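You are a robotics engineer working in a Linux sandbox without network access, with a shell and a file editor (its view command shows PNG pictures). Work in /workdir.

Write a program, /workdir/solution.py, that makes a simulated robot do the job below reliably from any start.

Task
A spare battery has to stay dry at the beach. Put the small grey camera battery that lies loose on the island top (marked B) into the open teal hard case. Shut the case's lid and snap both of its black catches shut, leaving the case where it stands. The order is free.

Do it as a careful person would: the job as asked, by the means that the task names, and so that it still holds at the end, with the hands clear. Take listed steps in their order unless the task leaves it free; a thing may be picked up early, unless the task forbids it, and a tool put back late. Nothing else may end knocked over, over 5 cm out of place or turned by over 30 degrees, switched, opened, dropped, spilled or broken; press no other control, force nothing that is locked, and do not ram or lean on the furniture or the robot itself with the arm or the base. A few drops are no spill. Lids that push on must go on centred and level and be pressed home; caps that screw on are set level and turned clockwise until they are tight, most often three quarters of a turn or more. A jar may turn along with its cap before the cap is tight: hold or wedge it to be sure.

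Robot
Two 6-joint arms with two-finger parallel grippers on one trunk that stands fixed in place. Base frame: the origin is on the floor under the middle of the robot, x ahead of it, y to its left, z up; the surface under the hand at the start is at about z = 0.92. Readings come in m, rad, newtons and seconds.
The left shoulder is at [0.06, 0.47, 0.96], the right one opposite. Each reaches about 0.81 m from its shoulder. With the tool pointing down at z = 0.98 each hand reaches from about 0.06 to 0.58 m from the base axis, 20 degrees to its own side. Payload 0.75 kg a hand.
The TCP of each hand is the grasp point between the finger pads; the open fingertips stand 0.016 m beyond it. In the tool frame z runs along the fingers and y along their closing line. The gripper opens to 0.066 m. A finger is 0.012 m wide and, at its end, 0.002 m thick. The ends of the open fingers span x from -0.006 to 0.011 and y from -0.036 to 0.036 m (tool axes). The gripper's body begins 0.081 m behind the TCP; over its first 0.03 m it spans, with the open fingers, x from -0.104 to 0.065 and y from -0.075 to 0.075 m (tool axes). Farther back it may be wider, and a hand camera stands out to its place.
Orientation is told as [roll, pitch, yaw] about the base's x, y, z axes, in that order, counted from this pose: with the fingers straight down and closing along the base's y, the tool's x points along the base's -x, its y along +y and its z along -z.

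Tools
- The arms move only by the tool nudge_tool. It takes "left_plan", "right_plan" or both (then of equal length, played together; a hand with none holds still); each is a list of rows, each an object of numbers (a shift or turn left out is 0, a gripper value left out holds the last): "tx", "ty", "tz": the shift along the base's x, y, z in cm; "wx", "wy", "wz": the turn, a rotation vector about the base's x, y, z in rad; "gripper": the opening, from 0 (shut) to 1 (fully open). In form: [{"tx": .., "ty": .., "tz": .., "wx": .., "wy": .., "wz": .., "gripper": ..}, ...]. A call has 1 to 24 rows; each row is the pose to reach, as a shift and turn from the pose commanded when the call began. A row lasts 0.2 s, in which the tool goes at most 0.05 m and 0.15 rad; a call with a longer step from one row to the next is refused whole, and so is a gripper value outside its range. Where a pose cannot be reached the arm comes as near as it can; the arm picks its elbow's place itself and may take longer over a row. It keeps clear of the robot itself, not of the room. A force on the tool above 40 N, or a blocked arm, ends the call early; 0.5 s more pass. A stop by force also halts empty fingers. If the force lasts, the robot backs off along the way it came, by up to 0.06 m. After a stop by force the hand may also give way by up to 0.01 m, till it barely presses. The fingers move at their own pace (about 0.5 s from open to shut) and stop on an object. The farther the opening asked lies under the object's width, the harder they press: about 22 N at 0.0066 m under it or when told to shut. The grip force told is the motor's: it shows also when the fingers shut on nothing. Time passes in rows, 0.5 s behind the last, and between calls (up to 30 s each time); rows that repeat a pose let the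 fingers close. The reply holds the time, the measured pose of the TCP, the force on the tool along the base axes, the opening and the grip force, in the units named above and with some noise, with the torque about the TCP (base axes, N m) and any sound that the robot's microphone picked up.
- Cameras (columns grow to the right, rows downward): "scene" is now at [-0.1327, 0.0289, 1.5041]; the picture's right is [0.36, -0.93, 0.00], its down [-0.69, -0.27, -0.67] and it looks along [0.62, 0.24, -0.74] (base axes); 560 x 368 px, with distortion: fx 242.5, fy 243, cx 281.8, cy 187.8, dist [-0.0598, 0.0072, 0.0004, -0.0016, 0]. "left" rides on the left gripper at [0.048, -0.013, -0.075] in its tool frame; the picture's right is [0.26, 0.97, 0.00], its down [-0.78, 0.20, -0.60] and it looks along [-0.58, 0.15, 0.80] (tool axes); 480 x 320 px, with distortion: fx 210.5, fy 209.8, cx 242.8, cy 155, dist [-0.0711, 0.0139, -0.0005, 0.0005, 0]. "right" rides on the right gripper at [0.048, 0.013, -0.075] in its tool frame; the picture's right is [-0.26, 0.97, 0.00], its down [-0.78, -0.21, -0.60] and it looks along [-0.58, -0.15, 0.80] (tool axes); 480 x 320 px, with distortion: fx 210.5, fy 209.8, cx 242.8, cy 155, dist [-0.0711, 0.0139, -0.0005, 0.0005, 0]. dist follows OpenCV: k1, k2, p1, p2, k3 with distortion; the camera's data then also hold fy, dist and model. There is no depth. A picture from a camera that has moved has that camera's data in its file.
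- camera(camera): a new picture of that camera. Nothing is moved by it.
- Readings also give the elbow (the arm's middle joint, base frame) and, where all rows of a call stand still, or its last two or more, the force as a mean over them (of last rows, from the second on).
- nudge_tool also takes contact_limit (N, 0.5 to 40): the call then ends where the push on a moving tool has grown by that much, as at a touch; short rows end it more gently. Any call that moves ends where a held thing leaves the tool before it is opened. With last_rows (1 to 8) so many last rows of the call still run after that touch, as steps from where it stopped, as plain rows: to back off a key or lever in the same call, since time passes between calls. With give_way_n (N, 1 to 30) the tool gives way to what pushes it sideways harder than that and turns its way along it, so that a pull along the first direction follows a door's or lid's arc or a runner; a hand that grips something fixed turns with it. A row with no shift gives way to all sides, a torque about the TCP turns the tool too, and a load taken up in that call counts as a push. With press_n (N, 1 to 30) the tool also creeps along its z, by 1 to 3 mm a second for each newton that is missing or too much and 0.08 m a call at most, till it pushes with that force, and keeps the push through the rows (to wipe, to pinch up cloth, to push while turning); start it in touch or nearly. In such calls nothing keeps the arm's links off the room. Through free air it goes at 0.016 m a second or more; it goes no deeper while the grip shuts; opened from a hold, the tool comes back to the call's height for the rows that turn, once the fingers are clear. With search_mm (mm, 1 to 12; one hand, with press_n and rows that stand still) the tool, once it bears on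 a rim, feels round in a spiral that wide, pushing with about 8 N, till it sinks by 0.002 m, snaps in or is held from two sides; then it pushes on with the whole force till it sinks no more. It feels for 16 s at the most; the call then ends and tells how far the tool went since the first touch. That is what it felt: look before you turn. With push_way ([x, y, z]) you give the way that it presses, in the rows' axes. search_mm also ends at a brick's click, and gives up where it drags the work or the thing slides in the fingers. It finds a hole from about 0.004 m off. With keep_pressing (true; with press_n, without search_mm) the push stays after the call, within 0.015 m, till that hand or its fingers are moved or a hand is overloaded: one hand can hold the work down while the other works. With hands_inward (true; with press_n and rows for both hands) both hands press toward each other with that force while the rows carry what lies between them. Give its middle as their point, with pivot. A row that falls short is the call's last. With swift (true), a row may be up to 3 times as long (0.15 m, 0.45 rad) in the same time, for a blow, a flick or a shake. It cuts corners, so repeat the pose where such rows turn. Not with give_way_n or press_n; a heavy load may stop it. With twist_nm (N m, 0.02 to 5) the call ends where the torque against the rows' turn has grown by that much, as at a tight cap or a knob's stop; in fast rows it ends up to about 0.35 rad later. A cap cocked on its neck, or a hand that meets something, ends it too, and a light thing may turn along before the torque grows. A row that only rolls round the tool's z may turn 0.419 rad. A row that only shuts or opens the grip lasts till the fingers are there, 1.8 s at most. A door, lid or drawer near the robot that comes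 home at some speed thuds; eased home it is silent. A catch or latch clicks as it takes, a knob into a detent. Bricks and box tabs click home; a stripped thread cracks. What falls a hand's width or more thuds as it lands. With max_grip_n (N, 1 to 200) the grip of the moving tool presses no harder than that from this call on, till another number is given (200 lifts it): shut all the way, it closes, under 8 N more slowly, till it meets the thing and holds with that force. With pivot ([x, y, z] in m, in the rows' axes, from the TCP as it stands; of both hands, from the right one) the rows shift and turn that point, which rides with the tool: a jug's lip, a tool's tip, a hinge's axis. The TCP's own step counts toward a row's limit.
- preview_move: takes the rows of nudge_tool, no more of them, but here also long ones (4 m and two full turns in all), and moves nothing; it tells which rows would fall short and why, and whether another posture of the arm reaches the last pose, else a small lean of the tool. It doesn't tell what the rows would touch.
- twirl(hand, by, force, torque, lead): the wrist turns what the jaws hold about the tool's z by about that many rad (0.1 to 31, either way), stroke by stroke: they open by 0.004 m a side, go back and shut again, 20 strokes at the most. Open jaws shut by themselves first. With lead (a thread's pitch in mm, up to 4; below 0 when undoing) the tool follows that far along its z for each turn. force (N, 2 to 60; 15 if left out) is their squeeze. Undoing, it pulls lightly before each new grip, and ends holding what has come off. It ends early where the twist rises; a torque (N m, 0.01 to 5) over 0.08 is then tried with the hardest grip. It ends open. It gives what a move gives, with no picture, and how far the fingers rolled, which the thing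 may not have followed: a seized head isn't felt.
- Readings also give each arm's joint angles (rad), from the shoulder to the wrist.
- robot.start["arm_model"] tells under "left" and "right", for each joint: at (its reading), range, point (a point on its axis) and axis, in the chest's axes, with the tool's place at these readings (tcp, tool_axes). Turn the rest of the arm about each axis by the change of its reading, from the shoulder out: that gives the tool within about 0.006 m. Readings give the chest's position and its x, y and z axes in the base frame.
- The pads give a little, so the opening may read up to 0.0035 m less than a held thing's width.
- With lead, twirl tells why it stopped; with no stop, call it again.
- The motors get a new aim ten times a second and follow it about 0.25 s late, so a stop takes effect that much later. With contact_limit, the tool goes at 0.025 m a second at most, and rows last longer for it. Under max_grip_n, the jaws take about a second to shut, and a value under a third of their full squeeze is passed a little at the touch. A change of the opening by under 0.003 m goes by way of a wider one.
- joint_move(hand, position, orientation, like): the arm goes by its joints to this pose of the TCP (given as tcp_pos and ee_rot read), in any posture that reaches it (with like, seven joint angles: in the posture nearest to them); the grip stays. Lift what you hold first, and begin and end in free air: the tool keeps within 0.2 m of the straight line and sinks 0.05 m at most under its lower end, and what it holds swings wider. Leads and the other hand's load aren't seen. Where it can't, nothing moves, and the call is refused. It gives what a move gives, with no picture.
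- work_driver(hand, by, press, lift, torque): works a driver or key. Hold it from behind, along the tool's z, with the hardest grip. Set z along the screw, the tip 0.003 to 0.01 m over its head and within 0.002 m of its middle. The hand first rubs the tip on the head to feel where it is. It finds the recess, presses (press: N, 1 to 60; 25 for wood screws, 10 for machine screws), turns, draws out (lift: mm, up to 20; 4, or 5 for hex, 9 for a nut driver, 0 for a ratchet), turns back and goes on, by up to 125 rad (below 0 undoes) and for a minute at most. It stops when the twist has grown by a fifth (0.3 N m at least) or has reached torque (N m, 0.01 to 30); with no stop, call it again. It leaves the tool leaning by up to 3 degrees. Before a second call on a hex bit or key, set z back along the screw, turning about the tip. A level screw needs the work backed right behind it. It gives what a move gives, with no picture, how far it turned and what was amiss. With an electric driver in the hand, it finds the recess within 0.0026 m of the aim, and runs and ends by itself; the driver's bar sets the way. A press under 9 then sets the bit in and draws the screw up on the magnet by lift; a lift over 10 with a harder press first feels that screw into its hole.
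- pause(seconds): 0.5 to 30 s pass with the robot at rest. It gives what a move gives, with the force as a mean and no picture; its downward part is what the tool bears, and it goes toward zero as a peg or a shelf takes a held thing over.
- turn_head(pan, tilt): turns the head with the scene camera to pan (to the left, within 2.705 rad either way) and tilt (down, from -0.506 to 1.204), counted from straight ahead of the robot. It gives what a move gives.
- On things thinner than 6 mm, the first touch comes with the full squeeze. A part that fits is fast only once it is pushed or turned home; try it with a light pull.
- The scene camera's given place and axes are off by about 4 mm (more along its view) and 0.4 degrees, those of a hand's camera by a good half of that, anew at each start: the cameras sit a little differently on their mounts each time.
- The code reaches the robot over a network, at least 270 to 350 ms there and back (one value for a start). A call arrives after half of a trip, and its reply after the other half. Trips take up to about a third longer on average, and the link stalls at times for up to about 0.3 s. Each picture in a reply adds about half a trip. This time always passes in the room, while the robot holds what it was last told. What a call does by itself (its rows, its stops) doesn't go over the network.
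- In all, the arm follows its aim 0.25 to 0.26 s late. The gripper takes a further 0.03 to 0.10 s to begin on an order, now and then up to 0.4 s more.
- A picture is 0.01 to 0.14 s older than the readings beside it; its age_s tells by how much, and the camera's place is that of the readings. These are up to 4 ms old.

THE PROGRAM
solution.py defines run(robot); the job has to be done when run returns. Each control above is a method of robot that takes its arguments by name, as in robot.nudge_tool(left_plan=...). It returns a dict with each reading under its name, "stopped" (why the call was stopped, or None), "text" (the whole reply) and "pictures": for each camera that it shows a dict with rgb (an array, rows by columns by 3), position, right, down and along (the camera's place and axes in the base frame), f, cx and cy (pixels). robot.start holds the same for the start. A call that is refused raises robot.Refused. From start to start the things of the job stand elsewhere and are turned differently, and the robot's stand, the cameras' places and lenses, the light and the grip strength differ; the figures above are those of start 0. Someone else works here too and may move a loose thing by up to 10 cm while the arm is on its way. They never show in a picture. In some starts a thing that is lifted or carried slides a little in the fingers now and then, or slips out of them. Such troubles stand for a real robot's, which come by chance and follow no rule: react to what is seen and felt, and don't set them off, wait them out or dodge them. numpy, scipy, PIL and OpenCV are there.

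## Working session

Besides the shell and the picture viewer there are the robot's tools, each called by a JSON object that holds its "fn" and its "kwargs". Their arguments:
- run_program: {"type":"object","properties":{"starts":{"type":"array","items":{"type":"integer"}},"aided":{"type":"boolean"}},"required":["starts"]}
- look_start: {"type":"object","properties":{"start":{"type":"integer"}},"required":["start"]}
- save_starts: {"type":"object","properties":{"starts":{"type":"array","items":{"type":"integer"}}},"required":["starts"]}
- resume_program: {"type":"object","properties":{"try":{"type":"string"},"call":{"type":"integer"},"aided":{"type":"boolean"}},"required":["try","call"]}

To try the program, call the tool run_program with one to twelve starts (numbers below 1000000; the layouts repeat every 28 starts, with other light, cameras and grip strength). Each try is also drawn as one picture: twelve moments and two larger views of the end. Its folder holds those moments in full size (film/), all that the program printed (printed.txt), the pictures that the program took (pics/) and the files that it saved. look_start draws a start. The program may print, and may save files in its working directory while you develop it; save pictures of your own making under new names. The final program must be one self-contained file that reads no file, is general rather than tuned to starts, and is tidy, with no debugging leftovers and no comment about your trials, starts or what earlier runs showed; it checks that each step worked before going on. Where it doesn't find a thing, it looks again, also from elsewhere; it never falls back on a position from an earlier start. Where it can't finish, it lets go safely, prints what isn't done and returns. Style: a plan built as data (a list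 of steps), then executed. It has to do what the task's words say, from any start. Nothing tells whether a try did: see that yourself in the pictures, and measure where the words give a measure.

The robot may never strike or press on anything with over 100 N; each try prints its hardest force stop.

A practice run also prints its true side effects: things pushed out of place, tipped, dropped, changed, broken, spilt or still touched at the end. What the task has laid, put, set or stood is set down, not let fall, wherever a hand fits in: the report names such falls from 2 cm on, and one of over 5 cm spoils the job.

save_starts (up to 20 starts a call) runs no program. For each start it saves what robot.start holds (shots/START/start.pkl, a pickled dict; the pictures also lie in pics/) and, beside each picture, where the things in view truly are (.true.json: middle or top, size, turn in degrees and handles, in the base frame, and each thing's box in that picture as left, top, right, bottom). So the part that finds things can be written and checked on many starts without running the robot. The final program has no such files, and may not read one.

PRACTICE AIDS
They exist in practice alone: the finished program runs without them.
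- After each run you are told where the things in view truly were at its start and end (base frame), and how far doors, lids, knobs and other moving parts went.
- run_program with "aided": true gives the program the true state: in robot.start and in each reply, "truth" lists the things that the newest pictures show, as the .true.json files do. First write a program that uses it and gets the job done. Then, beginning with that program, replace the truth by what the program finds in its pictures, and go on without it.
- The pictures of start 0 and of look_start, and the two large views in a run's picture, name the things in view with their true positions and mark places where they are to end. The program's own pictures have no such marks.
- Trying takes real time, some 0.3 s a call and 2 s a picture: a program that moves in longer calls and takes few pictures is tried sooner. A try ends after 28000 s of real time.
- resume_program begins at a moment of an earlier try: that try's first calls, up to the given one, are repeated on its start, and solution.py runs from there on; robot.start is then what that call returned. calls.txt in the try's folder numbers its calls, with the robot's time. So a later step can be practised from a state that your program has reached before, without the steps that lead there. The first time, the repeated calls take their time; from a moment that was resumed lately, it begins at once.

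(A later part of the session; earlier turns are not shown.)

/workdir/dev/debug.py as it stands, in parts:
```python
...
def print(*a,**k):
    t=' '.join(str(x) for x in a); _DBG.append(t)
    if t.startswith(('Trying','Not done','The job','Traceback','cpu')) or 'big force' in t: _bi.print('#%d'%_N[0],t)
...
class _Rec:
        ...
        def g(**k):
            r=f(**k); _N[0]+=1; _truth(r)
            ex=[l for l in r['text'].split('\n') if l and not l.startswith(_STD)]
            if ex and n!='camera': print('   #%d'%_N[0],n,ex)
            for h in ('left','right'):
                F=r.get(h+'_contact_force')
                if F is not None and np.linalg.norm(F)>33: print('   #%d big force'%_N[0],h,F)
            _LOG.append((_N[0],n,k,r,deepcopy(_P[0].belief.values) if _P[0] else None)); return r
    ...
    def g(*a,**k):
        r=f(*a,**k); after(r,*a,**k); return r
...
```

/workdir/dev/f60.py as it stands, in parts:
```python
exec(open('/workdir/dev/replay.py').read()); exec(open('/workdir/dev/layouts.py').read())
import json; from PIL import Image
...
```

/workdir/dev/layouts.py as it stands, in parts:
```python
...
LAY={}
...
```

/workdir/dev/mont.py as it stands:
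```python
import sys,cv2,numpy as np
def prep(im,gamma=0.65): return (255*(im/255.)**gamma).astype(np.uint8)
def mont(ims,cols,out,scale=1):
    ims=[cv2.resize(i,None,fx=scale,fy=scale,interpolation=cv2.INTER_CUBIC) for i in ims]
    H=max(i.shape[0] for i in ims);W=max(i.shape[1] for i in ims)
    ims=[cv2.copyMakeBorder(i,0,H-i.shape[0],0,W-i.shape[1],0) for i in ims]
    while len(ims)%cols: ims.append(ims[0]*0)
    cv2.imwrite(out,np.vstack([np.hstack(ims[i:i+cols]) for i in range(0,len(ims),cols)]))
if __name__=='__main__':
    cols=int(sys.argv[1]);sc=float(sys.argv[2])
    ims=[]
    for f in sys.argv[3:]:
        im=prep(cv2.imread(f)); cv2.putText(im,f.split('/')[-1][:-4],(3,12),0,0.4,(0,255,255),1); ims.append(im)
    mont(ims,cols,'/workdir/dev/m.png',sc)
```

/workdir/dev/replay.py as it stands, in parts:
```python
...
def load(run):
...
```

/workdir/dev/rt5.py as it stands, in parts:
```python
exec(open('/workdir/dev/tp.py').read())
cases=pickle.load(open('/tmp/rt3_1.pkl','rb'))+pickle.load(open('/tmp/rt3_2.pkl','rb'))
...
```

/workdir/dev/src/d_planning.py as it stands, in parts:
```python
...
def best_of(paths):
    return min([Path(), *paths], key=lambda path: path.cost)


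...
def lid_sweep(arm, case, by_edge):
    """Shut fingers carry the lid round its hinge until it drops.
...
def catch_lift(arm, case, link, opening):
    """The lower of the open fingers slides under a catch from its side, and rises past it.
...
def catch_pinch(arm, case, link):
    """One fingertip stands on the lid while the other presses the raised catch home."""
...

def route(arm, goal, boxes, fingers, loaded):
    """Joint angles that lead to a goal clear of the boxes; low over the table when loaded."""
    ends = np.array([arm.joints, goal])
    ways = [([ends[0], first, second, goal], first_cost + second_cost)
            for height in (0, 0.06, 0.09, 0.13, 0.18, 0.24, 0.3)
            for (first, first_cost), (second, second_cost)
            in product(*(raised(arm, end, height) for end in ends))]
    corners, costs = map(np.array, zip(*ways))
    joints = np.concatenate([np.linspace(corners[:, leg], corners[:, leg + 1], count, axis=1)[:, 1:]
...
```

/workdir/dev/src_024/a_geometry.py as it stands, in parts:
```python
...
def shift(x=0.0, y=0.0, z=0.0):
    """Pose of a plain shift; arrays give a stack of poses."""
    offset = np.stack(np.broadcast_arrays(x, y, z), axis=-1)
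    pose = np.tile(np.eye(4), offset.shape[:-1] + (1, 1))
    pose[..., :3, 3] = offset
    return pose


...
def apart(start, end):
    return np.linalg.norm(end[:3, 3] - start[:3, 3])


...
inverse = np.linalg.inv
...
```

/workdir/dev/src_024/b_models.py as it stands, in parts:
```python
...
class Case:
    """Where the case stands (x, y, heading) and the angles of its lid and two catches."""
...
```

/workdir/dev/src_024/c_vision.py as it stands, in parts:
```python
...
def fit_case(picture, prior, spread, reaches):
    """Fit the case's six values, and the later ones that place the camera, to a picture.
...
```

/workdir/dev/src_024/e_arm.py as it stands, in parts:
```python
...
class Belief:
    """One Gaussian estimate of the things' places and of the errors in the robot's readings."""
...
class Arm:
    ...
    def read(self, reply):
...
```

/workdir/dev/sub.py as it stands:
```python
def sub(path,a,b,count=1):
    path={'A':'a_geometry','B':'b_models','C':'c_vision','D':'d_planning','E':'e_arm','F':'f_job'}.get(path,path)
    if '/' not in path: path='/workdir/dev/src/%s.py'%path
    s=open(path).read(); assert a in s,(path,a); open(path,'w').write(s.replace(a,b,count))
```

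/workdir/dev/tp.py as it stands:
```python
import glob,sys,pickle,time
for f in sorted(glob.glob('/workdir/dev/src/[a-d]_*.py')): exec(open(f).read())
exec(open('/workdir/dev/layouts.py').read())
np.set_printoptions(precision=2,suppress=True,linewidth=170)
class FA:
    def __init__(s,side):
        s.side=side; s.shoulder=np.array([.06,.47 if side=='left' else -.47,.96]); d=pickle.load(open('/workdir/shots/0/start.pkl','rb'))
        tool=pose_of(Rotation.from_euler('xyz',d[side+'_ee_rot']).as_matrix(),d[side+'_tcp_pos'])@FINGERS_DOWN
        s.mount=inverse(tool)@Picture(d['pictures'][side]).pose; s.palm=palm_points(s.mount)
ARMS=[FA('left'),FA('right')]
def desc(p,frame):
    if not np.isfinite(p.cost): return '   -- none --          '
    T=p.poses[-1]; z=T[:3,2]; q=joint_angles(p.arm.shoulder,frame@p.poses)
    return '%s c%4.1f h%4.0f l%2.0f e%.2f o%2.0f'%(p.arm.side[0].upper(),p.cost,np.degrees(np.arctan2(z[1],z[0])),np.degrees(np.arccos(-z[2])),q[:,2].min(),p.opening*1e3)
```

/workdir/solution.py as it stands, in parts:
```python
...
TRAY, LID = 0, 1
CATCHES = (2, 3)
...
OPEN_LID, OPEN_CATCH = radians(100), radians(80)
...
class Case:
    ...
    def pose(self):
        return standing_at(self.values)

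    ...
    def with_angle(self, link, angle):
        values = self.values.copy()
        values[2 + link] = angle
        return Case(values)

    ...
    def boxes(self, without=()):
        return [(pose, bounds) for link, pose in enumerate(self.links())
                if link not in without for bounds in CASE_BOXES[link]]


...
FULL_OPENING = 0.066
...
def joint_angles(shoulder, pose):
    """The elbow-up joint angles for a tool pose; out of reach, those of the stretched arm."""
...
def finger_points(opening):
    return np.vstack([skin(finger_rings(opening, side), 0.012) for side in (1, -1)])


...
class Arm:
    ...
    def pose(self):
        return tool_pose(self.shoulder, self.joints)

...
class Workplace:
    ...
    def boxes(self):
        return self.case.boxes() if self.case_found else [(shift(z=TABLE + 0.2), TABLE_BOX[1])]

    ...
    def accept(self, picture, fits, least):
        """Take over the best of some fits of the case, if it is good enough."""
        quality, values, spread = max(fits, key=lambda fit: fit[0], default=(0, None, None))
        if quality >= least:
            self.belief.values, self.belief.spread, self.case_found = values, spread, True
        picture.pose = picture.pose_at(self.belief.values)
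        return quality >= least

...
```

```bash
cd /workdir; cat > dev/sched.py <<'EOF'
exec(open('/workdir/dev/replay.py').read())
rng=np.random.default_rng(int(sys.argv[1])); runs=sys.argv[2:]
S=[(10,8,5,3,3),(40,20,12,8,5,3,3),(40,30,24,20,16,12,10,8,5,3,3)]
rows=[]; T=np.zeros(3)
for run in runs:
    try: es=load(run)
    except Exception as e: print(run,repr(e)[:80]); continue
    for e in es:
        if e['name']=='scene' or np.allclose(e['v'],e['v0']): continue
        P=e['P']; part=Belief.JOINTS[e['name']]; good=P.pose_at(e['v']); rel=inverse(Case(e['v'][:6]).pose)@good
        for extra in (0,1):
            v0=e['v0'].copy(); s0=e['s0'].copy()
            if extra:
                j=np.array([.012,.015,.02,.035,.035,.035]); v0[part]=e['v'][part]+rng.normal(size=6)*j*1.3; s0[part,:]=0; s0[:,part]=0; s0[part,part]=j**2
            r=[extra]
            for i,sch in enumerate(S):
                t=time.process_time(); q,v,_=fit_case(P,v0,s0,sch); T[i]+=time.process_time()-t
                r+=[q,1e3*apart(rel@shift(z=.1),inverse(Case(v[:6]).pose)@P.pose_at(v)@shift(z=.1))]
            rows.append(r)
pickle.dump((np.array(rows),T),open('/tmp/sched%s.pkl'%sys.argv[1],'wb'))
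EOF
export OMP_NUM_THREADS=1 OPENBLAS_NUM_THREADS=1
timeout 560 python3 dev/sched.py 1 runs/017_start2[1-7] runs/019_start1 & timeout 560 python3 dev/sched.py 2 runs/016_start1[5-9] runs/016_start20 runs/019_start3 runs/019_start9; wait
python3 - <<'EOF'
import pickle,numpy as np
R=[pickle.load(open('/tmp/sched%d.pkl'%i,'rb')) for i in (1,2)]; r=np.vstack([x[0] for x in R]); print('time',sum(x[1] for x in R)/len(r))
for extra in (0,1):
    a=r[r[:,0]==extra]; q=a[:,1::2]; d=a[:,2::2]
    for name,use in (('old',[0,1]),('new',[0,2]),('all',[0,1,2])):
        k=q[:,use].argmax(1); qq=q[:,use].max(1); dd=d[:,use][np.arange(len(a)),k]
        print(extra,name,len(a),'rejected',(qq<.55).sum(),'accepted, >3mm off',((qq>=.55)&(dd>3)).sum(),'>6mm',((qq>=.55)&(dd>6)).sum(),'mean q %.3f'%qq.mean())
EOF
```

```text
time [0.14716512 0.20672516 0.31328855]
0 old 244 rejected 0 accepted, >3mm off 0 >6mm 0 mean q 0.876
0 new 244 rejected 0 accepted, >3mm off 1 >6mm 1 mean q 0.876
0 all 244 rejected 0 accepted, >3mm off 1 >6mm 1 mean q 0.876
1 old 244 rejected 26 accepted, >3mm off 24 >6mm 11 mean q 0.812
1 new 244 rejected 8 accepted, >3mm off 22 >6mm 7 mean q 0.853
1 all 244 rejected 6 accepted, >3mm off 23 >6mm 8 mean q 0.858
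```

```bash
cd /workdir; python3 - <<'EOF'
import pickle,numpy as np
np.set_printoptions(precision=2,suppress=True)
R=[pickle.load(open('/tmp/sched%d.pkl'%i,'rb')) for i in (1,2)]; r=np.vstack([x[0] for x in R])
a=r[r[:,0]==0]; print(a[a[:,6]>3]); a=r[r[:,0]==1]; print(a[(a[:,6]>6)&(a[:,5]>=.55)])
EOF
python3 - <<'EOF'
import sys; sys.path.insert(0,'/workdir/dev')
from sub import sub
sub('F','for reaches in ((40, 20, 12, 8, 5, 3, 3), (10, 8, 5, 3, 3))]','for reaches in ((40, 30, 24, 20, 16, 12, 10, 8, 5, 3, 3), (10, 8, 5, 3, 3))]')
EOF
cat dev/build.sh; diff -r dev/src_024 dev/src
```

```text
[[ 0.    0.45  6.73  0.65  0.01  0.66 13.54]]
[[ 1.    0.   27.84  0.55 10.28  0.69 10.06]
 [ 1.    0.33  9.81  0.33  6.99  0.55  8.7 ]
 [ 1.    0.33 14.65  1.    6.4   1.    6.4 ]
 [ 1.    0.14 37.76  0.   36.62  0.59  6.91]
 [ 1.    0.   39.23  0.84  3.1   0.56 18.98]
 [ 1.    0.   42.72  0.   42.72  0.57 49.31]
 [ 1.    0.15 30.78  0.61  7.03  0.65  6.06]]
#!/bin/bash
cd /workdir; cat dev/src/*.py > solution.py
[ "$1" = final ] || cat dev/debug.py >> solution.py
python3 -m py_compile solution.py && wc -l solution.py
diff -r dev/src_024/d_planning.py dev/src/d_planning.py
258a259,271
> def raised(arm, joints, height):
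>     """Postures with the hand at a height or above, each with its cost.
> 
>     The hand rises as it is, drawn in more or less, or else the whole arm swings up at the shoulder.
>     """
>     tool = tool_pose(arm.shoulder, joints)
>     outward, rise = (tool[:3, 3] - arm.shoulder)[:2], max(TABLE + height - tool[Z, 3], 0)
>     drawn_in = shift(*np.outer(-unit(outward), [0, 0.08, 0.16, 0.26]), rise) @ tool
>     swung = joints - np.arctan2(rise, np.linalg.norm(outward)) * np.eye(6)[1]
>     postures = np.vstack([joint_angles(arm.shoulder, drawn_in), swung])
>     return zip(np.clip(postures, JOINT_LOW + 0.05, JOINT_HIGH - 0.05), [0, 0, 0, 0, 0.5])
> 
> 
262,272c275,279
<     tools = tool_pose(arm.shoulder, ends)
<     outward = unit((tools[:, :3, 3] - arm.shoulder) * [1, 1, 0])
<     first, second, height = grid([0, 0.08, 0.16, 0.26], [0, 0.08, 0.16, 0.26],
<                                  [0, 0.06, 0.09, 0.13, 0.18, 0.24, 0.3])
<     corners = [np.tile(ends[0], (len(height), 1))]
<     for tool, way, inward in zip(tools, outward, (first, second)):
<         rise = np.maximum(TABLE + height - tool[Z, 3], 0)
<         corners.append(joint_angles(
<             arm.shoulder, shift(-inward * way[X], -inward * way[Y], rise) @ tool))
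<     corners = np.stack(corners + [np.tile(goal, (len(height), 1))], axis=1)
<     corners[:, 1:3] = np.clip(corners[:, 1:3], JOINT_LOW + 0.05, JOINT_HIGH - 0.05)
---
>     ways = [([ends[0], first, second, goal], first_cost + second_cost)
>             for height in (0, 0.06, 0.09, 0.13, 0.18, 0.24, 0.3)
>             for (first, first_cost), (second, second_cost)
>             in product(*(raised(arm, end, height) for end in ends))]
>     corners, costs = map(np.array, zip(*ways))
276,277c283,284
<     costs = (3 * np.linalg.norm(np.diff(places, axis=1), axis=-1).sum(axis=1)
<              + 10 * loaded * (places[..., Z].max(axis=1) - TABLE))
---
>     costs += (3 * np.linalg.norm(np.diff(places, axis=1), axis=-1).sum(axis=1)
>               + 10 * loaded * (places[..., Z].max(axis=1) - TABLE))
diff -r dev/src_024/f_job.py dev/src/f_job.py
112c112
<                 for reaches in ((40, 20, 12, 8, 5, 3, 3), (10, 8, 5, 3, 3))]
---
>                 for reaches in ((40, 30, 24, 20, 16, 12, 10, 8, 5, 3, 3), (10, 8, 5, 3, 3))]
```

```bash
cd /workdir; python3 - <<'EOF'
import sys; sys.path.insert(0,'/workdir/dev')
from sub import sub
sub('F','''        fits = [fit_case(picture, self.belief.values, self.belief.spread, reaches)
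                for reaches in ((40, 30, 24, 20, 16, 12, 10, 8, 5, 3, 3), (10, 8, 5, 3, 3))]
        return self.accept(picture, fits, 0.55)
''','''        fit = partial(fit_case, picture, self.belief.values, self.belief.spread)
        return (self.accept(picture, [fit((40, 20, 12, 8, 5, 3, 3)), fit((10, 8, 5, 3, 3))], 0.55)
                or self.accept(picture, [fit((40, 30, 24, 20, 16, 12, 10, 8, 5, 3, 3))], 0.7))
''')
sub('A','from functools import cache','from functools import cache, partial')
import pickle,numpy as np
R=[pickle.load(open('/tmp/sched%d.pkl'%i,'rb')) for i in (1,2)]; r=np.vstack([x[0] for x in R]); a=r[r[:,0]==1]
rej=a[np.maximum(a[:,1],a[:,3])<.55]; ok=rej[rej[:,5]>=.7]; print(len(rej),len(ok),np.sort(ok[:,6]).round(1))
EOF
dev/build.sh final; awk 'length>100' solution.py | wc -l; python3 -m pyflakes solution.py 2>&1 | head; cp solution.py dev/final_025.py
cat > dev/rt6.py <<'EOF'
# old against new route on the unloaded moves of every layout
exec(open('/workdir/dev/tp.py').read())
new=route; src=open('/workdir/dev/src_024/d_planning.py').read(); exec(src[src.index('def route('):]); old=route
PARKED=np.array([0,-.45,1.6,0,1.95,0]); n=d=0
for s in [int(a) for a in sys.argv[1:]]:
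    for a in ARMS: a.tried=[]
    L=LAY[s]; op=Case(np.r_[L['case'],OPEN_LID,OPEN_CATCH,OPEN_CATCH]); sh=op.with_angle(LID,0)
    moves=[(op,best_of(lid_sweep(a,op,e) for a in ARMS for e in (False,True)))]
    for link in CATCHES:
        moves.append((sh,best_of(catch_lift(a,sh,link,o) for a in ARMS for o in (.045,FULL_OPENING))))
        up=sh.with_angle(link,radians(22)); moves.append((up,best_of(catch_pinch(a,up,link) for a in ARMS)))
    for case,p in moves:
        a=p.arm; g=joint_angles(a.shoulder,case.pose@p.poses[0]); pk=np.r_[g[0],PARKED[1:]]
        for st,en in ((pk,g),(g,pk)):
            a.joints=st; c=[f(a,en,case.boxes(),finger_points(FULL_OPENING),False) for f in (old,new)]; n+=1
            if not np.allclose(*c): d+=1; print(s,'differs',np.abs(c[0]-c[1]).max().round(2))
print(n,d)
EOF
export OMP_NUM_THREADS=1 OPENBLAS_NUM_THREADS=1
timeout 560 python3 dev/rt6.py $(seq 0 13) & timeout 560 python3 dev/rt6.py $(seq 15 27); wait
```

```text
26 17 [0.1 0.2 0.2 0.2 0.3 0.3 0.3 0.3 0.4 0.4 0.4 0.4 0.5 0.5 0.5 0.6 2.1]
1500 solution.py
0
python3.13: No module named pyflakes
130 0Traceback (most recent call last):
  File "/workdir/dev/rt6.py", line 13, in <module>
    a=p.arm; g=joint_angles(a.shoulder,case.pose@p.poses[0]); pk=np.r_[g[0],PARKED[1:]]
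                            ^^^^^^^^^^
AttributeError: 'NoneType' object has no attribute 'shoulder'
```

```bash
cd /workdir; sed -i 's/^    for case,p in moves:/    for i,(case,p) in enumerate(moves):\n        if p.arm is None: print("no path",s,["lid","lift2","pinch2","lift3","pinch3"][i]); continue/' dev/rt6.py
export OMP_NUM_THREADS=1 OPENBLAS_NUM_THREADS=1
timeout 560 python3 dev/rt6.py $(seq 0 6) & timeout 560 python3 dev/rt6.py $(seq 7 13); wait; cat dev/mg.py
```

```text
70 0
no path 0 lift2
68 0
exec(open('/workdir/dev/tp.py').read())
for a in ARMS: a.tried=[]
what=sys.argv[1]; N=int(sys.argv[2]); only=[int(x) for x in sys.argv[3:]]
def f(c): return '%4.1f'%c if np.isfinite(c) else '  --'
for s,L in LAY.items():
    if only and s not in only: continue
    rng=np.random.default_rng(s); rows={}
    if what=='bat':
        pic=Picture(pickle.load(open(f'/workdir/shots/{s}/start.pkl','rb'))['pictures']['scene'])
    for k in range(N):
        e=(k>0)*rng.uniform(-1,1,3)*[.015,.015,.07]; v=L['case']+e
        if what=='catch':
            for link in CATCHES:
                c=Case(np.r_[v,0,0,0]).with_angle(link,OPEN_CATCH)
                rows.setdefault('lift%d'%link,[]).append(best_of(catch_lift(a,c,link,o) for a in ARMS for o in (.045,FULL_OPENING)).cost)
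                rows.setdefault('pin%d'%link,[]).append(best_of(catch_pinch(a,c.with_angle(link,radians(22)),link) for a in ARMS).cost)
        elif what=='lid':
            c=Case(np.r_[v,OPEN_LID+(k>0)*rng.uniform(-.05,.05),OPEN_CATCH,OPEN_CATCH])
            rows.setdefault('lid',[]).append(best_of(lid_sweep(a,c,b) for a in ARMS for b in (0,1)).cost)
        else:
            c=Case(np.r_[L['case']+e*[1,1,.4],OPEN_LID,OPEN_CATCH,OPEN_CATCH]); bat=standing_at(L['bat']+e*[1,1,0]+(k>0)*rng.uniform(-1,1,3)*[.004,.004,.12])@STANCES[0]
            spots=bare_spots(pic,bat[:3,3]); farther=np.max([np.linalg.norm(spots-a.shoulder,axis=1) for a in ARMS],axis=0)
            g,p,tt=battery_trip(ARMS,c,bat,spots[np.argsort(farther)[:40]])
            rows.setdefault('pick',[]).append(np.inf if g is None else rate_pick_ups(p.arm,c,bat[None],np.array([g]))[0,0]); rows.setdefault('put',[]).append(p.cost)
    print('%2d'%s,' | '.join('%s %s max %s none %d'%(k,f(v[0]),f(max([x for x in v if np.isfinite(x)],default=np.inf)),sum(~np.isfinite(v))) for k,v in rows.items()),flush=True)
```

{"fn": "run_program", "kwargs": {"starts": [11200,11201,11202,11203,11204,11205,11206,11207,11208]}}

```text
start 11200: the program ran to its end; ended at 220 s after 122 calls; force stops 0; side effects: none; picture: runs/025_start11200/film.png
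truly, at the start (base frame, m): camera battery middle [0.345, -0.074, 0.929], turned 77.0 degrees; hard case middle [0.549, 0.234, 0.945], turned 114.0 degrees; hard case lid middle [0.464, 0.197, 1.037], turned to 100.4 degrees (shut 0.0, open 120.0); left case catch middle [0.651, 0.219, 0.948], turned to 80.0 degrees (shut 0.0, open 80.0); right case catch middle [0.607, 0.32, 0.948], turned to 80.0 degrees (shut 0.0, open 80.0); tripod leg middle [0.64, -0.457, 0.95], turned to -0.0 degrees (shut -60.0, open 60.0); tripod leg middle [0.672, -0.442, 0.996], turned to -0.0 degrees (shut -60.0, open 60.0); tripod leg middle [0.705, -0.426, 1.042], turned to -0.0 degrees (shut -60.0, open 60.0); tripod head middle [0.722, -0.434, 1.132], turned to 12.0 degrees (shut -45.0, open 45.0); flexible tripod middle [0.73, -0.422, 1.096], turned -90.0 degrees
truly, at the end (base frame, m): hard case middle [0.551, 0.234, 0.945], turned 113.0 degrees; hard case lid middle [0.548, 0.233, 0.977], turned to -0.0 degrees (shut 0.0, open 120.0); left case catch middle [0.637, 0.211, 0.969], turned to 0.1 degrees (shut 0.0, open 80.0); right case catch middle [0.594, 0.312, 0.969], turned to 0.0 degrees (shut 0.0, open 80.0); wallet middle [0.6, 0.481, 0.929], turned -76.0 degrees; tripod leg middle [0.64, -0.457, 0.95], turned to -0.0 degrees (shut -60.0, open 60.0); tripod leg middle [0.672, -0.442, 0.996], turned to -0.0 degrees (shut -60.0, open 60.0)
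truly, parts that move: hard case lid turns from 0 (shut) to 120 (open) degrees: 100.4 at the start, -0 to 100.4 on the way, -0 at the end; left case catch turns from 0 (shut) to 80 (open) degrees: 80 at the start, 0.1 to 80 on the way, 0.1 at the end; right case catch turns from 0 (shut) to 80 (open) degrees: 80 at the start, 0 to 80 on the way, 0 at the end; tripod leg turns from -60 (shut) to 60 (open) degrees: -0 at the start, -0 to -0 on the way, -0 at the end; tripod leg turns from -60 (shut) to 60 (open) degrees: -0 at the start, -0 to -0 on the way, -0 at the end; tripod leg turns from -60 (shut) to 60 (open) degrees: -0 at the start, -0 to -0 on the way, -0 at the end; tripod head turns from -45 (shut) to 45 (open) degrees: 12 at the start, 12 to 12 on the way, 12 at the end; tripod leg turns from -60 (shut) to 60 (open) degrees: -0 at the start, -0 to -0 on the way, -0 at the end
The job is done.

start 11201: the program ran to its end; ended at 221 s after 127 calls; force stops 0; side effects: none; picture: runs/025_start11201/film.png
truly, at the start (base frame, m): camera battery middle [0.436, -0.179, 0.929], turned 140.0 degrees; hard case middle [0.346, 0.05, 0.945], turned -69.0 degrees; hard case lid middle [0.433, 0.084, 1.037], turned to 100.4 degrees (shut 0.0, open 120.0); left case catch middle [0.245, 0.069, 0.948], turned to 80.0 degrees (shut 0.0, open 80.0); right case catch middle [0.285, -0.033, 0.948], turned to 80.0 degrees (shut 0.0, open 80.0); wallet middle [0.528, 0.34, 0.929], turned -76.0 degrees; tripod leg middle [0.64, -0.457, 0.95], turned to -0.0 degrees (shut -60.0, open 60.0); tripod leg middle [0.672, -0.442, 0.996], turned to -0.0 degrees (shut -60.0, open 60.0); tripod leg middle [0.705, -0.426, 1.042], turned to -0.0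 degrees (shut -60.0, open 60.0); tripod head middle [0.722, -0.434, 1.132], turned to 12.0 degrees (shut -45.0, open 45.0); flexible tripod middle [0.73, -0.422, 1.096], turned -90.0 degrees
truly, at the end (base frame, m): hard case middle [0.348, 0.05, 0.945], turned -69.0 degrees; hard case lid middle [0.351, 0.051, 0.977], turned to -0.0 degrees (shut 0.0, open 120.0); left case catch middle [0.262, 0.076, 0.969], turned to 0.0 degrees (shut 0.0, open 80.0); right case catch middle [0.302, -0.027, 0.969], turned to 0.0 degrees (shut 0.0, open 80.0); wallet middle [0.528, 0.34, 0.929], turned -76.0 degrees; tripod leg middle [0.64, -0.457, 0.95], turned to -0.0 degrees (shut -60.0, open 60.0)
truly, parts that move: hard case lid turns from 0 (shut) to 120 (open) degrees: 100.4 at the start, -0 to 100.4 on the way, -0 at the end; left case catch turns from 0 (shut) to 80 (open) degrees: 80 at the start, 0 to 80 on the way, 0 at the end; right case catch turns from 0 (shut) to 80 (open) degrees: 80 at the start, 0 to 80 on the way, 0 at the end; tripod leg turns from -60 (shut) to 60 (open) degrees: -0 at the start, -0 to -0 on the way, -0 at the end; tripod leg turns from -60 (shut) to 60 (open) degrees: -0 at the start, -0 to -0 on the way, -0 at the end; tripod leg turns from -60 (shut) to 60 (open) degrees: -0 at the start, -0 to -0 on the way, -0 at the end; tripod head turns from -45 (shut) to 45 (open) degrees: 12 at the start, 12 to 12 on the way, 12 at the end; tripod leg turns from -60 (shut) to 60 (open) degrees: 0 at the start, 0 to 0 on the way, 0 at the end
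The job is done.

start 11202: the program ran to its end; ended at 269 s after 151 calls; force stops 0; side effects: none; picture: runs/025_start11202/film.png
truly, at the start (base frame, m): camera battery middle [0.496, -0.09, 0.929], turned -138.0 degrees; hard case middle [0.433, 0.17, 0.945], turned -79.0 degrees; hard case lid middle [0.524, 0.188, 1.037], turned to 100.4 degrees (shut 0.0, open 120.0); left case catch middle [0.336, 0.207, 0.948], turned to 80.0 degrees (shut 0.0, open 80.0); right case catch middle [0.357, 0.099, 0.948], turned to 80.0 degrees (shut 0.0, open 80.0); tripod leg middle [0.64, -0.457, 0.95], turned to -0.0 degrees (shut -60.0, open 60.0); tripod leg middle [0.672, -0.442, 0.996], turned to -0.0 degrees (shut -60.0, open 60.0); tripod leg middle [0.705, -0.426, 1.042], turned to -0.0 degrees (shut -60.0, open 60.0); tripod head middle [0.722, -0.434, 1.132], turned to 12.0 degrees (shut -45.0, open 45.0); wallet middle [0.6, 0.383, 0.929], turned -76.0 degrees; flexible tripod middle [0.73, -0.422, 1.096], turned -90.0 degrees
truly, at the end (base frame, m): hard case middle [0.435, 0.168, 0.945], turned -79.0 degrees; hard case lid middle [0.439, 0.169, 0.977], turned to -0.0 degrees (shut 0.0, open 120.0); left case catch middle [0.356, 0.209, 0.969], turned to 0.0 degrees (shut 0.0, open 80.0); right case catch middle [0.376, 0.101, 0.969], turned to 0.0 degrees (shut 0.0, open 80.0); wallet middle [0.6, 0.383, 0.929], turned -76.0 degrees; tripod leg middle [0.64, -0.457, 0.95], turned to -0.0 degrees (shut -60.0, open 60.0); tripod leg middle [0.672, -0.442, 0.996], turned to -0.0 degrees (shut -60.0, open 60.0)
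truly, parts that move: hard case lid turns from 0 (shut) to 120 (open) degrees: 100.4 at the start, -0 to 100.4 on the way, -0 at the end; left case catch turns from 0 (shut) to 80 (open) degrees: 80 at the start, 0 to 80 on the way, 0 at the end; right case catch turns from 0 (shut) to 80 (open) degrees: 80 at the start, 0 to 80 on the way, 0 at the end; tripod leg turns from -60 (shut) to 60 (open) degrees: -0 at the start, -0 to -0 on the way, -0 at the end; tripod leg turns from -60 (shut) to 60 (open) degrees: -0 at the start, -0 to -0 on the way, -0 at the end; tripod leg turns from -60 (shut) to 60 (open) degrees: -0 at the start, -0 to -0 on the way, -0 at the end; tripod head turns from -45 (shut) to 45 (open) degrees: 12 at the start, 12 to 12 on the way, 12 at the end; island top drawer slides from 0 (shut) to 380 (open) mm: 0 at the start, 0 to 0 on the way, 0 at the end
The job is done.

start 11203: the program ran to its end; ended at 227 s after 124 calls; force stops 0; side effects: none; picture: runs/025_start11203/film.png
truly, at the start (base frame, m): camera battery middle [0.433, -0.231, 0.929], turned -12.0 degrees; hard case middle [0.398, -0.041, 0.945], turned 106.0 degrees; hard case lid middle [0.309, -0.066, 1.037], turned to 100.4 degrees (shut 0.0, open 120.0); left case catch middle [0.497, -0.069, 0.948], turned to 80.0 degrees (shut 0.0, open 80.0); right case catch middle [0.467, 0.036, 0.948], turned to 80.0 degrees (shut 0.0, open 80.0); wallet middle [0.554, 0.19, 0.929], turned -76.0 degrees
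truly, at the end (base frame, m): hard case middle [0.401, -0.04, 0.945], turned 106.0 degrees; hard case lid middle [0.397, -0.041, 0.977], turned to -0.0 degrees (shut 0.0, open 120.0); left case catch middle [0.483, -0.074, 0.969], turned to 0.0 degrees (shut 0.0, open 80.0); right case catch middle [0.453, 0.032, 0.969], turned to 0.0 degrees (shut 0.0, open 80.0)
truly, parts that move: hard case lid turns from 0 (shut) to 120 (open) degrees: 100.4 at the start, -0 to 100.4 on the way, -0 at the end; left case catch turns from 0 (shut) to 80 (open) degrees: 80 at the start, 0 to 80 on the way, 0 at the end; right case catch turns from 0 (shut) to 80 (open) degrees: 80 at the start, 0 to 80 on the way, 0 at the end; island top drawer slides from 0 (shut) to 380 (open) mm: 0 at the start, 0 to 0 on the way, 0 at the end; tripod leg turns from -60 (shut) to 60 (open) degrees: 0 at the start, 0 to 0 on the way, 0 at the end; tripod leg turns from -60 (shut) to 60 (open) degrees: 0 at the start, 0 to 0 on the way, 0 at the end; tripod leg turns from -60 (shut) to 60 (open) degrees: -0 at the start, -0 to -0 on the way, -0 at the end; short lens zoom ring turns from 0 (shut) to 80 (open) degrees: 0 at the start, 0 to 0 on the way, 0 at the end
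The job is done.

start 11204: the program ran to its end; ended at 213 s after 121 calls; force stops 0; side effects: none; picture: runs/025_start11204/film.png
truly, at the start (base frame, m): camera battery middle [0.467, -0.003, 0.929], turned 52.0 degrees; hard case middle [0.519, 0.248, 0.945], turned -51.0 degrees; hard case lid middle [0.592, 0.306, 1.037], turned to 100.4 degrees (shut 0.0, open 120.0); left case catch middle [0.416, 0.236, 0.948], turned to 80.0 degrees (shut 0.0, open 80.0); right case catch middle [0.485, 0.15, 0.948], turned to 80.0 degrees (shut 0.0, open 80.0)
truly, at the end (base frame, m): hard case middle [0.521, 0.246, 0.945], turned -51.0 degrees; hard case lid middle [0.524, 0.249, 0.977], turned to -0.0 degrees (shut 0.0, open 120.0); left case catch middle [0.432, 0.245, 0.969], turned to 0.0 degrees (shut 0.0, open 80.0); right case catch middle [0.501, 0.159, 0.969], turned to 0.1 degrees (shut 0.0, open 80.0)
truly, parts that move: hard case lid turns from 0 (shut) to 120 (open) degrees: 100.4 at the start, -0 to 100.4 on the way, -0 at the end; left case catch turns from 0 (shut) to 80 (open) degrees: 80 at the start, 0 to 80 on the way, 0 at the end; right case catch turns from 0 (shut) to 80 (open) degrees: 80 at the start, 0.1 to 80 on the way, 0.1 at the end; island top drawer slides from 0 (shut) to 380 (open) mm: 0 at the start, 0 to 0 on the way, 0 at the end; tripod leg turns from -60 (shut) to 60 (open) degrees: 0 at the start, 0 to 0 on the way, 0 at the end; tripod leg turns from -60 (shut) to 60 (open) degrees: -0 at the start, -0 to -0 on the way, -0 at the end; tripod leg turns from -60 (shut) to 60 (open) degrees: -0 at the start, -0 to -0 on the way, -0 at the end; tripod leg turns from -60 (shut) to 60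 (open) degrees: -0 at the start, -0 to -0 on the way, -0 at the end
The job is done.

start 11205: the program ran to its end; ended at 322 s after 170 calls; force stops 0; side effects: none; picture: runs/025_start11205/film.png
truly, at the start (base frame, m): camera battery middle [0.603, -0.029, 0.929], turned 82.0 degrees; hard case middle [0.383, 0.118, 0.945], turned -125.0 degrees; hard case lid middle [0.459, 0.065, 1.037], turned to 100.4 degrees (shut 0.0, open 120.0); left case catch middle [0.342, 0.213, 0.948], turned to 80.0 degrees (shut 0.0, open 80.0); right case catch middle [0.279, 0.123, 0.948], turned to 80.0 degrees (shut 0.0, open 80.0); tripod leg middle [0.64, -0.457, 0.95], turned to -0.0 degrees (shut -60.0, open 60.0); tripod leg middle [0.672, -0.442, 0.996], turned to -0.0 degrees (shut -60.0, open 60.0); tripod leg middle [0.705, -0.426, 1.042], turned to -0.0 degrees (shut -60.0, open 60.0); tripod head middle [0.722, -0.434, 1.132], turned to 12.0 degrees (shut -45.0, open 45.0); flexible tripod middle [0.73, -0.422, 1.096], turned -90.0 degrees
truly, at the end (base frame, m): hard case middle [0.387, 0.118, 0.945], turned -125.0 degrees; hard case lid middle [0.39, 0.115, 0.977], turned to -0.0 degrees (shut 0.0, open 120.0); left case catch middle [0.36, 0.203, 0.969], turned to 0.1 degrees (shut 0.0, open 80.0); right case catch middle [0.298, 0.113, 0.969], turned to 0.0 degrees (shut 0.0, open 80.0); wallet middle [0.6, 0.456, 0.929], turned -76.0 degrees; tripod leg middle [0.64, -0.457, 0.95], turned to -0.0 degrees (shut -60.0, open 60.0); tripod leg middle [0.672, -0.442, 0.996], turned to -0.0 degrees (shut -60.0, open 60.0)
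truly, parts that move: hard case lid turns from 0 (shut) to 120 (open) degrees: 100.4 at the start, -0 to 100.5 on the way, -0 at the end; left case catch turns from 0 (shut) to 80 (open) degrees: 80 at the start, 0.1 to 80 on the way, 0.1 at the end; right case catch turns from 0 (shut) to 80 (open) degrees: 80 at the start, 0 to 80 on the way, 0 at the end; tripod leg turns from -60 (shut) to 60 (open) degrees: -0 at the start, -0 to -0 on the way, -0 at the end; tripod leg turns from -60 (shut) to 60 (open) degrees: -0 at the start, -0 to -0 on the way, -0 at the end; tripod leg turns from -60 (shut) to 60 (open) degrees: -0 at the start, -0 to -0 on the way, -0 at the end; tripod head turns from -45 (shut) to 45 (open) degrees: 12 at the start, 12 to 12 on the way, 12 at the end; island top drawer slides from 0 (shut) to 380 (open) mm: 0 at the start, 0 to 0 on the way, 0 at the end
Trying to put the battery into the case: neither arm can get at the battery.
The job is done.

start 11206: the program ran to its end; ended at 298 s after 168 calls; force stops 0; side effects: none; picture: runs/025_start11206/film.png
truly, at the start (base frame, m): camera battery middle [0.541, -0.222, 0.929], turned -59.0 degrees; hard case middle [0.457, 0.015, 0.945], turned -145.0 degrees; hard case lid middle [0.51, -0.061, 1.037], turned to 100.4 degrees (shut 0.0, open 120.0); left case catch middle [0.452, 0.119, 0.948], turned to 80.0 degrees (shut 0.0, open 80.0); right case catch middle [0.362, 0.056, 0.948], turned to 80.0 degrees (shut 0.0, open 80.0); tripod leg middle [0.64, -0.357, 0.95], turned to -0.0 degrees (shut -60.0, open 60.0); tripod leg middle [0.672, -0.342, 0.996], turned to -0.0 degrees (shut -60.0, open 60.0); wallet middle [0.6, 0.27, 0.929], turned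 -76.0 degrees; tripod head middle [0.722, -0.334, 1.132], turned to 12.0 degrees (shut -45.0, open 45.0); tripod leg middle [0.705, -0.326, 1.042], turned to -0.0 degrees (shut -60.0, open 60.0)
truly, at the end (base frame, m): hard case middle [0.461, 0.011, 0.945], turned -145.0 degrees; hard case lid middle [0.463, 0.008, 0.977], turned to -0.0 degrees (shut 0.0, open 120.0); left case catch middle [0.465, 0.1, 0.969], turned to 0.0 degrees (shut 0.0, open 80.0); right case catch middle [0.375, 0.037, 0.969], turned to 0.0 degrees (shut 0.0, open 80.0)
truly, parts that move: hard case lid turns from 0 (shut) to 120 (open) degrees: 100.4 at the start, -0 to 100.5 on the way, -0 at the end; left case catch turns from 0 (shut) to 80 (open) degrees: 80 at the start, 0 to 80 on the way, 0 at the end; right case catch turns from 0 (shut) to 80 (open) degrees: 80 at the start, 0 to 80 on the way, 0 at the end; tripod leg turns from -60 (shut) to 60 (open) degrees: -0 at the start, -0 to -0 on the way, -0 at the end; tripod leg turns from -60 (shut) to 60 (open) degrees: -0 at the start, -0 to -0 on the way, -0 at the end; tripod head turns from -45 (shut) to 45 (open) degrees: 12 at the start, 12 to 12 on the way, 12 at the end; tripod leg turns from -60 (shut) to 60 (open) degrees: -0 at the start, -0 to -0 on the way, -0 at the end; tripod leg turns from -60 (shut) to 60 (open) degrees: -0 at the start, -0 to -0 on the way, -0 at the end
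The job is done.

start 11207: the program ran to its end; ended at 261 s after 151 calls; force stops 0; side effects: none; picture: runs/025_start11207/film.png
truly, at the start (base frame, m): camera battery middle [0.57, 0.033, 0.929], turned -34.0 degrees; hard case middle [0.502, 0.197, 0.945], turned -155.0 degrees; hard case lid middle [0.542, 0.113, 1.037], turned to 100.4 degrees (shut 0.0, open 120.0); left case catch middle [0.514, 0.299, 0.948], turned to 80.0 degrees (shut 0.0, open 80.0); right case catch middle [0.415, 0.252, 0.948], turned to 80.0 degrees (shut 0.0, open 80.0)
truly, at the end (base frame, m): hard case middle [0.503, 0.197, 0.945], turned -155.0 degrees; hard case lid middle [0.504, 0.194, 0.977], turned to -0.0 degrees (shut 0.0, open 120.0); left case catch middle [0.523, 0.284, 0.969], turned to 0.0 degrees (shut 0.0, open 80.0); right case catch middle [0.423, 0.238, 0.969], turned to 0.0 degrees (shut 0.0, open 80.0)
truly, parts that move: hard case lid turns from 0 (shut) to 120 (open) degrees: 100.4 at the start, -0 to 100.4 on the way, -0 at the end; left case catch turns from 0 (shut) to 80 (open) degrees: 80 at the start, 0 to 80 on the way, 0 at the end; right case catch turns from 0 (shut) to 80 (open) degrees: 80 at the start, 0 to 80 on the way, 0 at the end; island top drawer slides from 0 (shut) to 380 (open) mm: 0 at the start, 0 to 0 on the way, 0 at the end; tripod leg turns from -60 (shut) to 60 (open) degrees: 0 at the start, 0 to 0 on the way, 0 at the end; tripod leg turns from -60 (shut) to 60 (open) degrees: -0 at the start, -0 to -0 on the way, -0 at the end; tripod leg turns from -60 (shut) to 60 (open) degrees: 0 at the start, 0 to 0 on the way, 0 at the end
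The job is done.

start 11208: the program ran to its end; ended at 274 s after 148 calls; force stops 0; side effects: none; picture: runs/025_start11208/film.png
truly, at the start (base frame, m): camera battery middle [0.43, -0.166, 0.929], turned 157.0 degrees; hard case middle [0.429, 0.059, 0.945], turned 168.0 degrees; hard case lid middle [0.41, -0.032, 1.037], turned to 100.4 degrees (shut 0.0, open 120.0); left case catch middle [0.501, 0.133, 0.948], turned to 80.0 degrees (shut 0.0, open 80.0); right case catch middle [0.394, 0.156, 0.948], turned to 80.0 degrees (shut 0.0, open 80.0); tripod leg middle [0.64, -0.557, 0.95], turned to -0.0 degrees (shut -60.0, open 60.0); tripod leg middle [0.672, -0.542, 0.996], turned to -0.0 degrees (shut -60.0, open 60.0); tripod leg middle [0.705, -0.526, 1.042], turned to -0.0 degrees (shut -60.0, open 60.0); tripod head middle [0.722, -0.534, 1.132], turned to 12.0 degrees (shut -45.0, open 45.0); wallet middle [0.6, 0.279, 0.929], turned -76.0 degrees; flexible tripod middle [0.73, -0.522, 1.096], turned -90.0 degrees; tripod leg middle [0.732, -0.485, 1.046], turned to -0.0 degrees (shut -60.0, open 60.0)
truly, at the end (base frame, m): hard case middle [0.431, 0.059, 0.945], turned 168.0 degrees; hard case lid middle [0.43, 0.056, 0.977], turned to -0.0 degrees (shut 0.0, open 120.0); left case catch middle [0.499, 0.116, 0.969], turned to 0.0 degrees (shut 0.0, open 80.0); right case catch middle [0.392, 0.14, 0.969], turned to 0.0 degrees (shut 0.0, open 80.0); tripod leg middle [0.64, -0.557, 0.95], turned to -0.0 degrees (shut -60.0, open 60.0); tripod leg middle [0.672, -0.542, 0.996], turned to -0.0 degrees (shut -60.0, open 60.0)
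truly, parts that move: hard case lid turns from 0 (shut) to 120 (open) degrees: 100.4 at the start, -0 to 100.4 on the way, -0 at the end; left case catch turns from 0 (shut) to 80 (open) degrees: 80 at the start, 0 to 80 on the way, 0 at the end; right case catch turns from 0 (shut) to 80 (open) degrees: 80 at the start, 0 to 80 on the way, 0 at the end; tripod leg turns from -60 (shut) to 60 (open) degrees: -0 at the start, -0 to -0 on the way, -0 at the end; tripod leg turns from -60 (shut) to 60 (open) degrees: -0 at the start, -0 to -0 on the way, -0 at the end; tripod leg turns from -60 (shut) to 60 (open) degrees: -0 at the start, -0 to -0 on the way, -0 at the end; tripod head turns from -45 (shut) to 45 (open) degrees: 12 at the start, 12 to 12 on the way, 12 at the end; tripod leg turns from -60 (shut) to 60 (open) degrees: -0 at the start, -0 to -0 on the way, -0 at the end
The job is done.
```

```bash
cd /workdir; cat > dev/intray.py <<'EOF'
# the last hand picture before the head picture that precedes the lid sweep, for each run given
import sys,glob,os,json,cv2,numpy as np
ims=[]
for run in sys.argv[1:]:
    fs=sorted(glob.glob(run+'/pics/*.png')); sc=[i for i,f in enumerate(fs) if f.endswith('scene.png')]
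    k=sc[-2]-1
    im=cv2.imread(fs[k]); im=cv2.resize(im,(420,280),interpolation=cv2.INTER_AREA)
    cv2.putText(im,run.split('start')[-1]+' '+os.path.basename(fs[k])[:-4],(3,14),0,.5,(0,255,255),1); ims.append(im)
while len(ims)%3: ims.append(ims[0]*0)
cv2.imwrite('/workdir/dev/m.png',np.vstack([np.hstack(ims[i:i+3]) for i in range(0,len(ims),3)]))
EOF
python3 dev/intray.py runs/025_start112*; ls runs/025_start11205/pics/*.png | xargs -n1 basename | tr '\n' ' '; grep -n camera runs/025_start11205/calls.txt | head -14 | tr '\n' ';'
```

```text
000_left.png 000_right.png 000_scene.png 006_left.png 007_right.png 010_scene.png 014_left.png 021_right.png 028_scene.png 032_left.png 039_right.png 042_right.png 045_right.png 070_scene.png 076_left.png 079_left.png 090_left.png 104_left.png 109_scene.png 114_right.png 125_scene.png 128_left.png 132_left.png 144_left.png 146_left.png 151_left.png 164_left.png 166_left.png 169_left.png 181_left.png 184_left.png 188_left.png 201_left.png 5:5 9.8 s camera;6:6 10.4 s camera;8:8 12.6 s camera;11:11 19.2 s camera;16:16 33.6 s camera;21:21 45.0 s camera;24:24 52.1 s camera;29:29 65.7 s camera;31:31 73.8 s camera;34:34 78.1 s camera;54:54 114.7 s camera;58:58 129.3 s camera;61:61 133.6 s camera;70:70 149.3 s camera;
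```

View /workdir/dev/m.png

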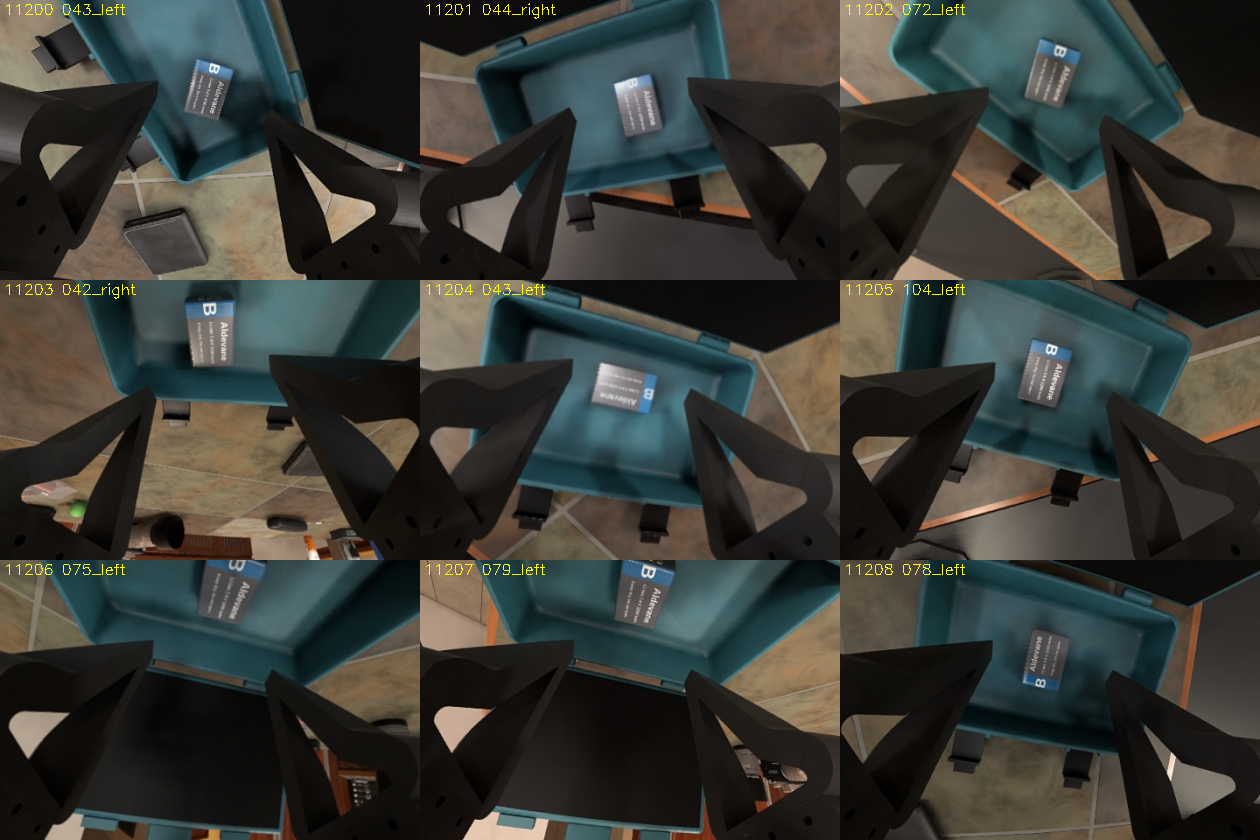

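```bash
cd /workdir; R=runs/025_start11205/pics; python3 dev/mont.py 3 0.85 $R/010_scene.png $R/014_left.png $R/021_right.png $R/028_scene.png $R/032_left.png $R/039_right.png; python3 - <<'EOF'
import json
for n in ('014_left','021_right','032_left','039_right'):
    d=json.load(open('/workdir/runs/025_start11205/pics/%s.json'%n)); print(n,d['position'],d['along'])
EOF
```

```text
014_left [0.4132, 0.2397, 1.1439] [0.7735, -0.2836, -0.5668]
021_right [0.388, -0.1739, 1.1426] [0.7798, 0.28, -0.5599]
032_left [0.3623, 0.1975, 1.2095] [0.8308, -0.0764, -0.5514]
039_right [0.4505, -0.2482, 1.1364] [0.5483, 0.5958, -0.5869]
```

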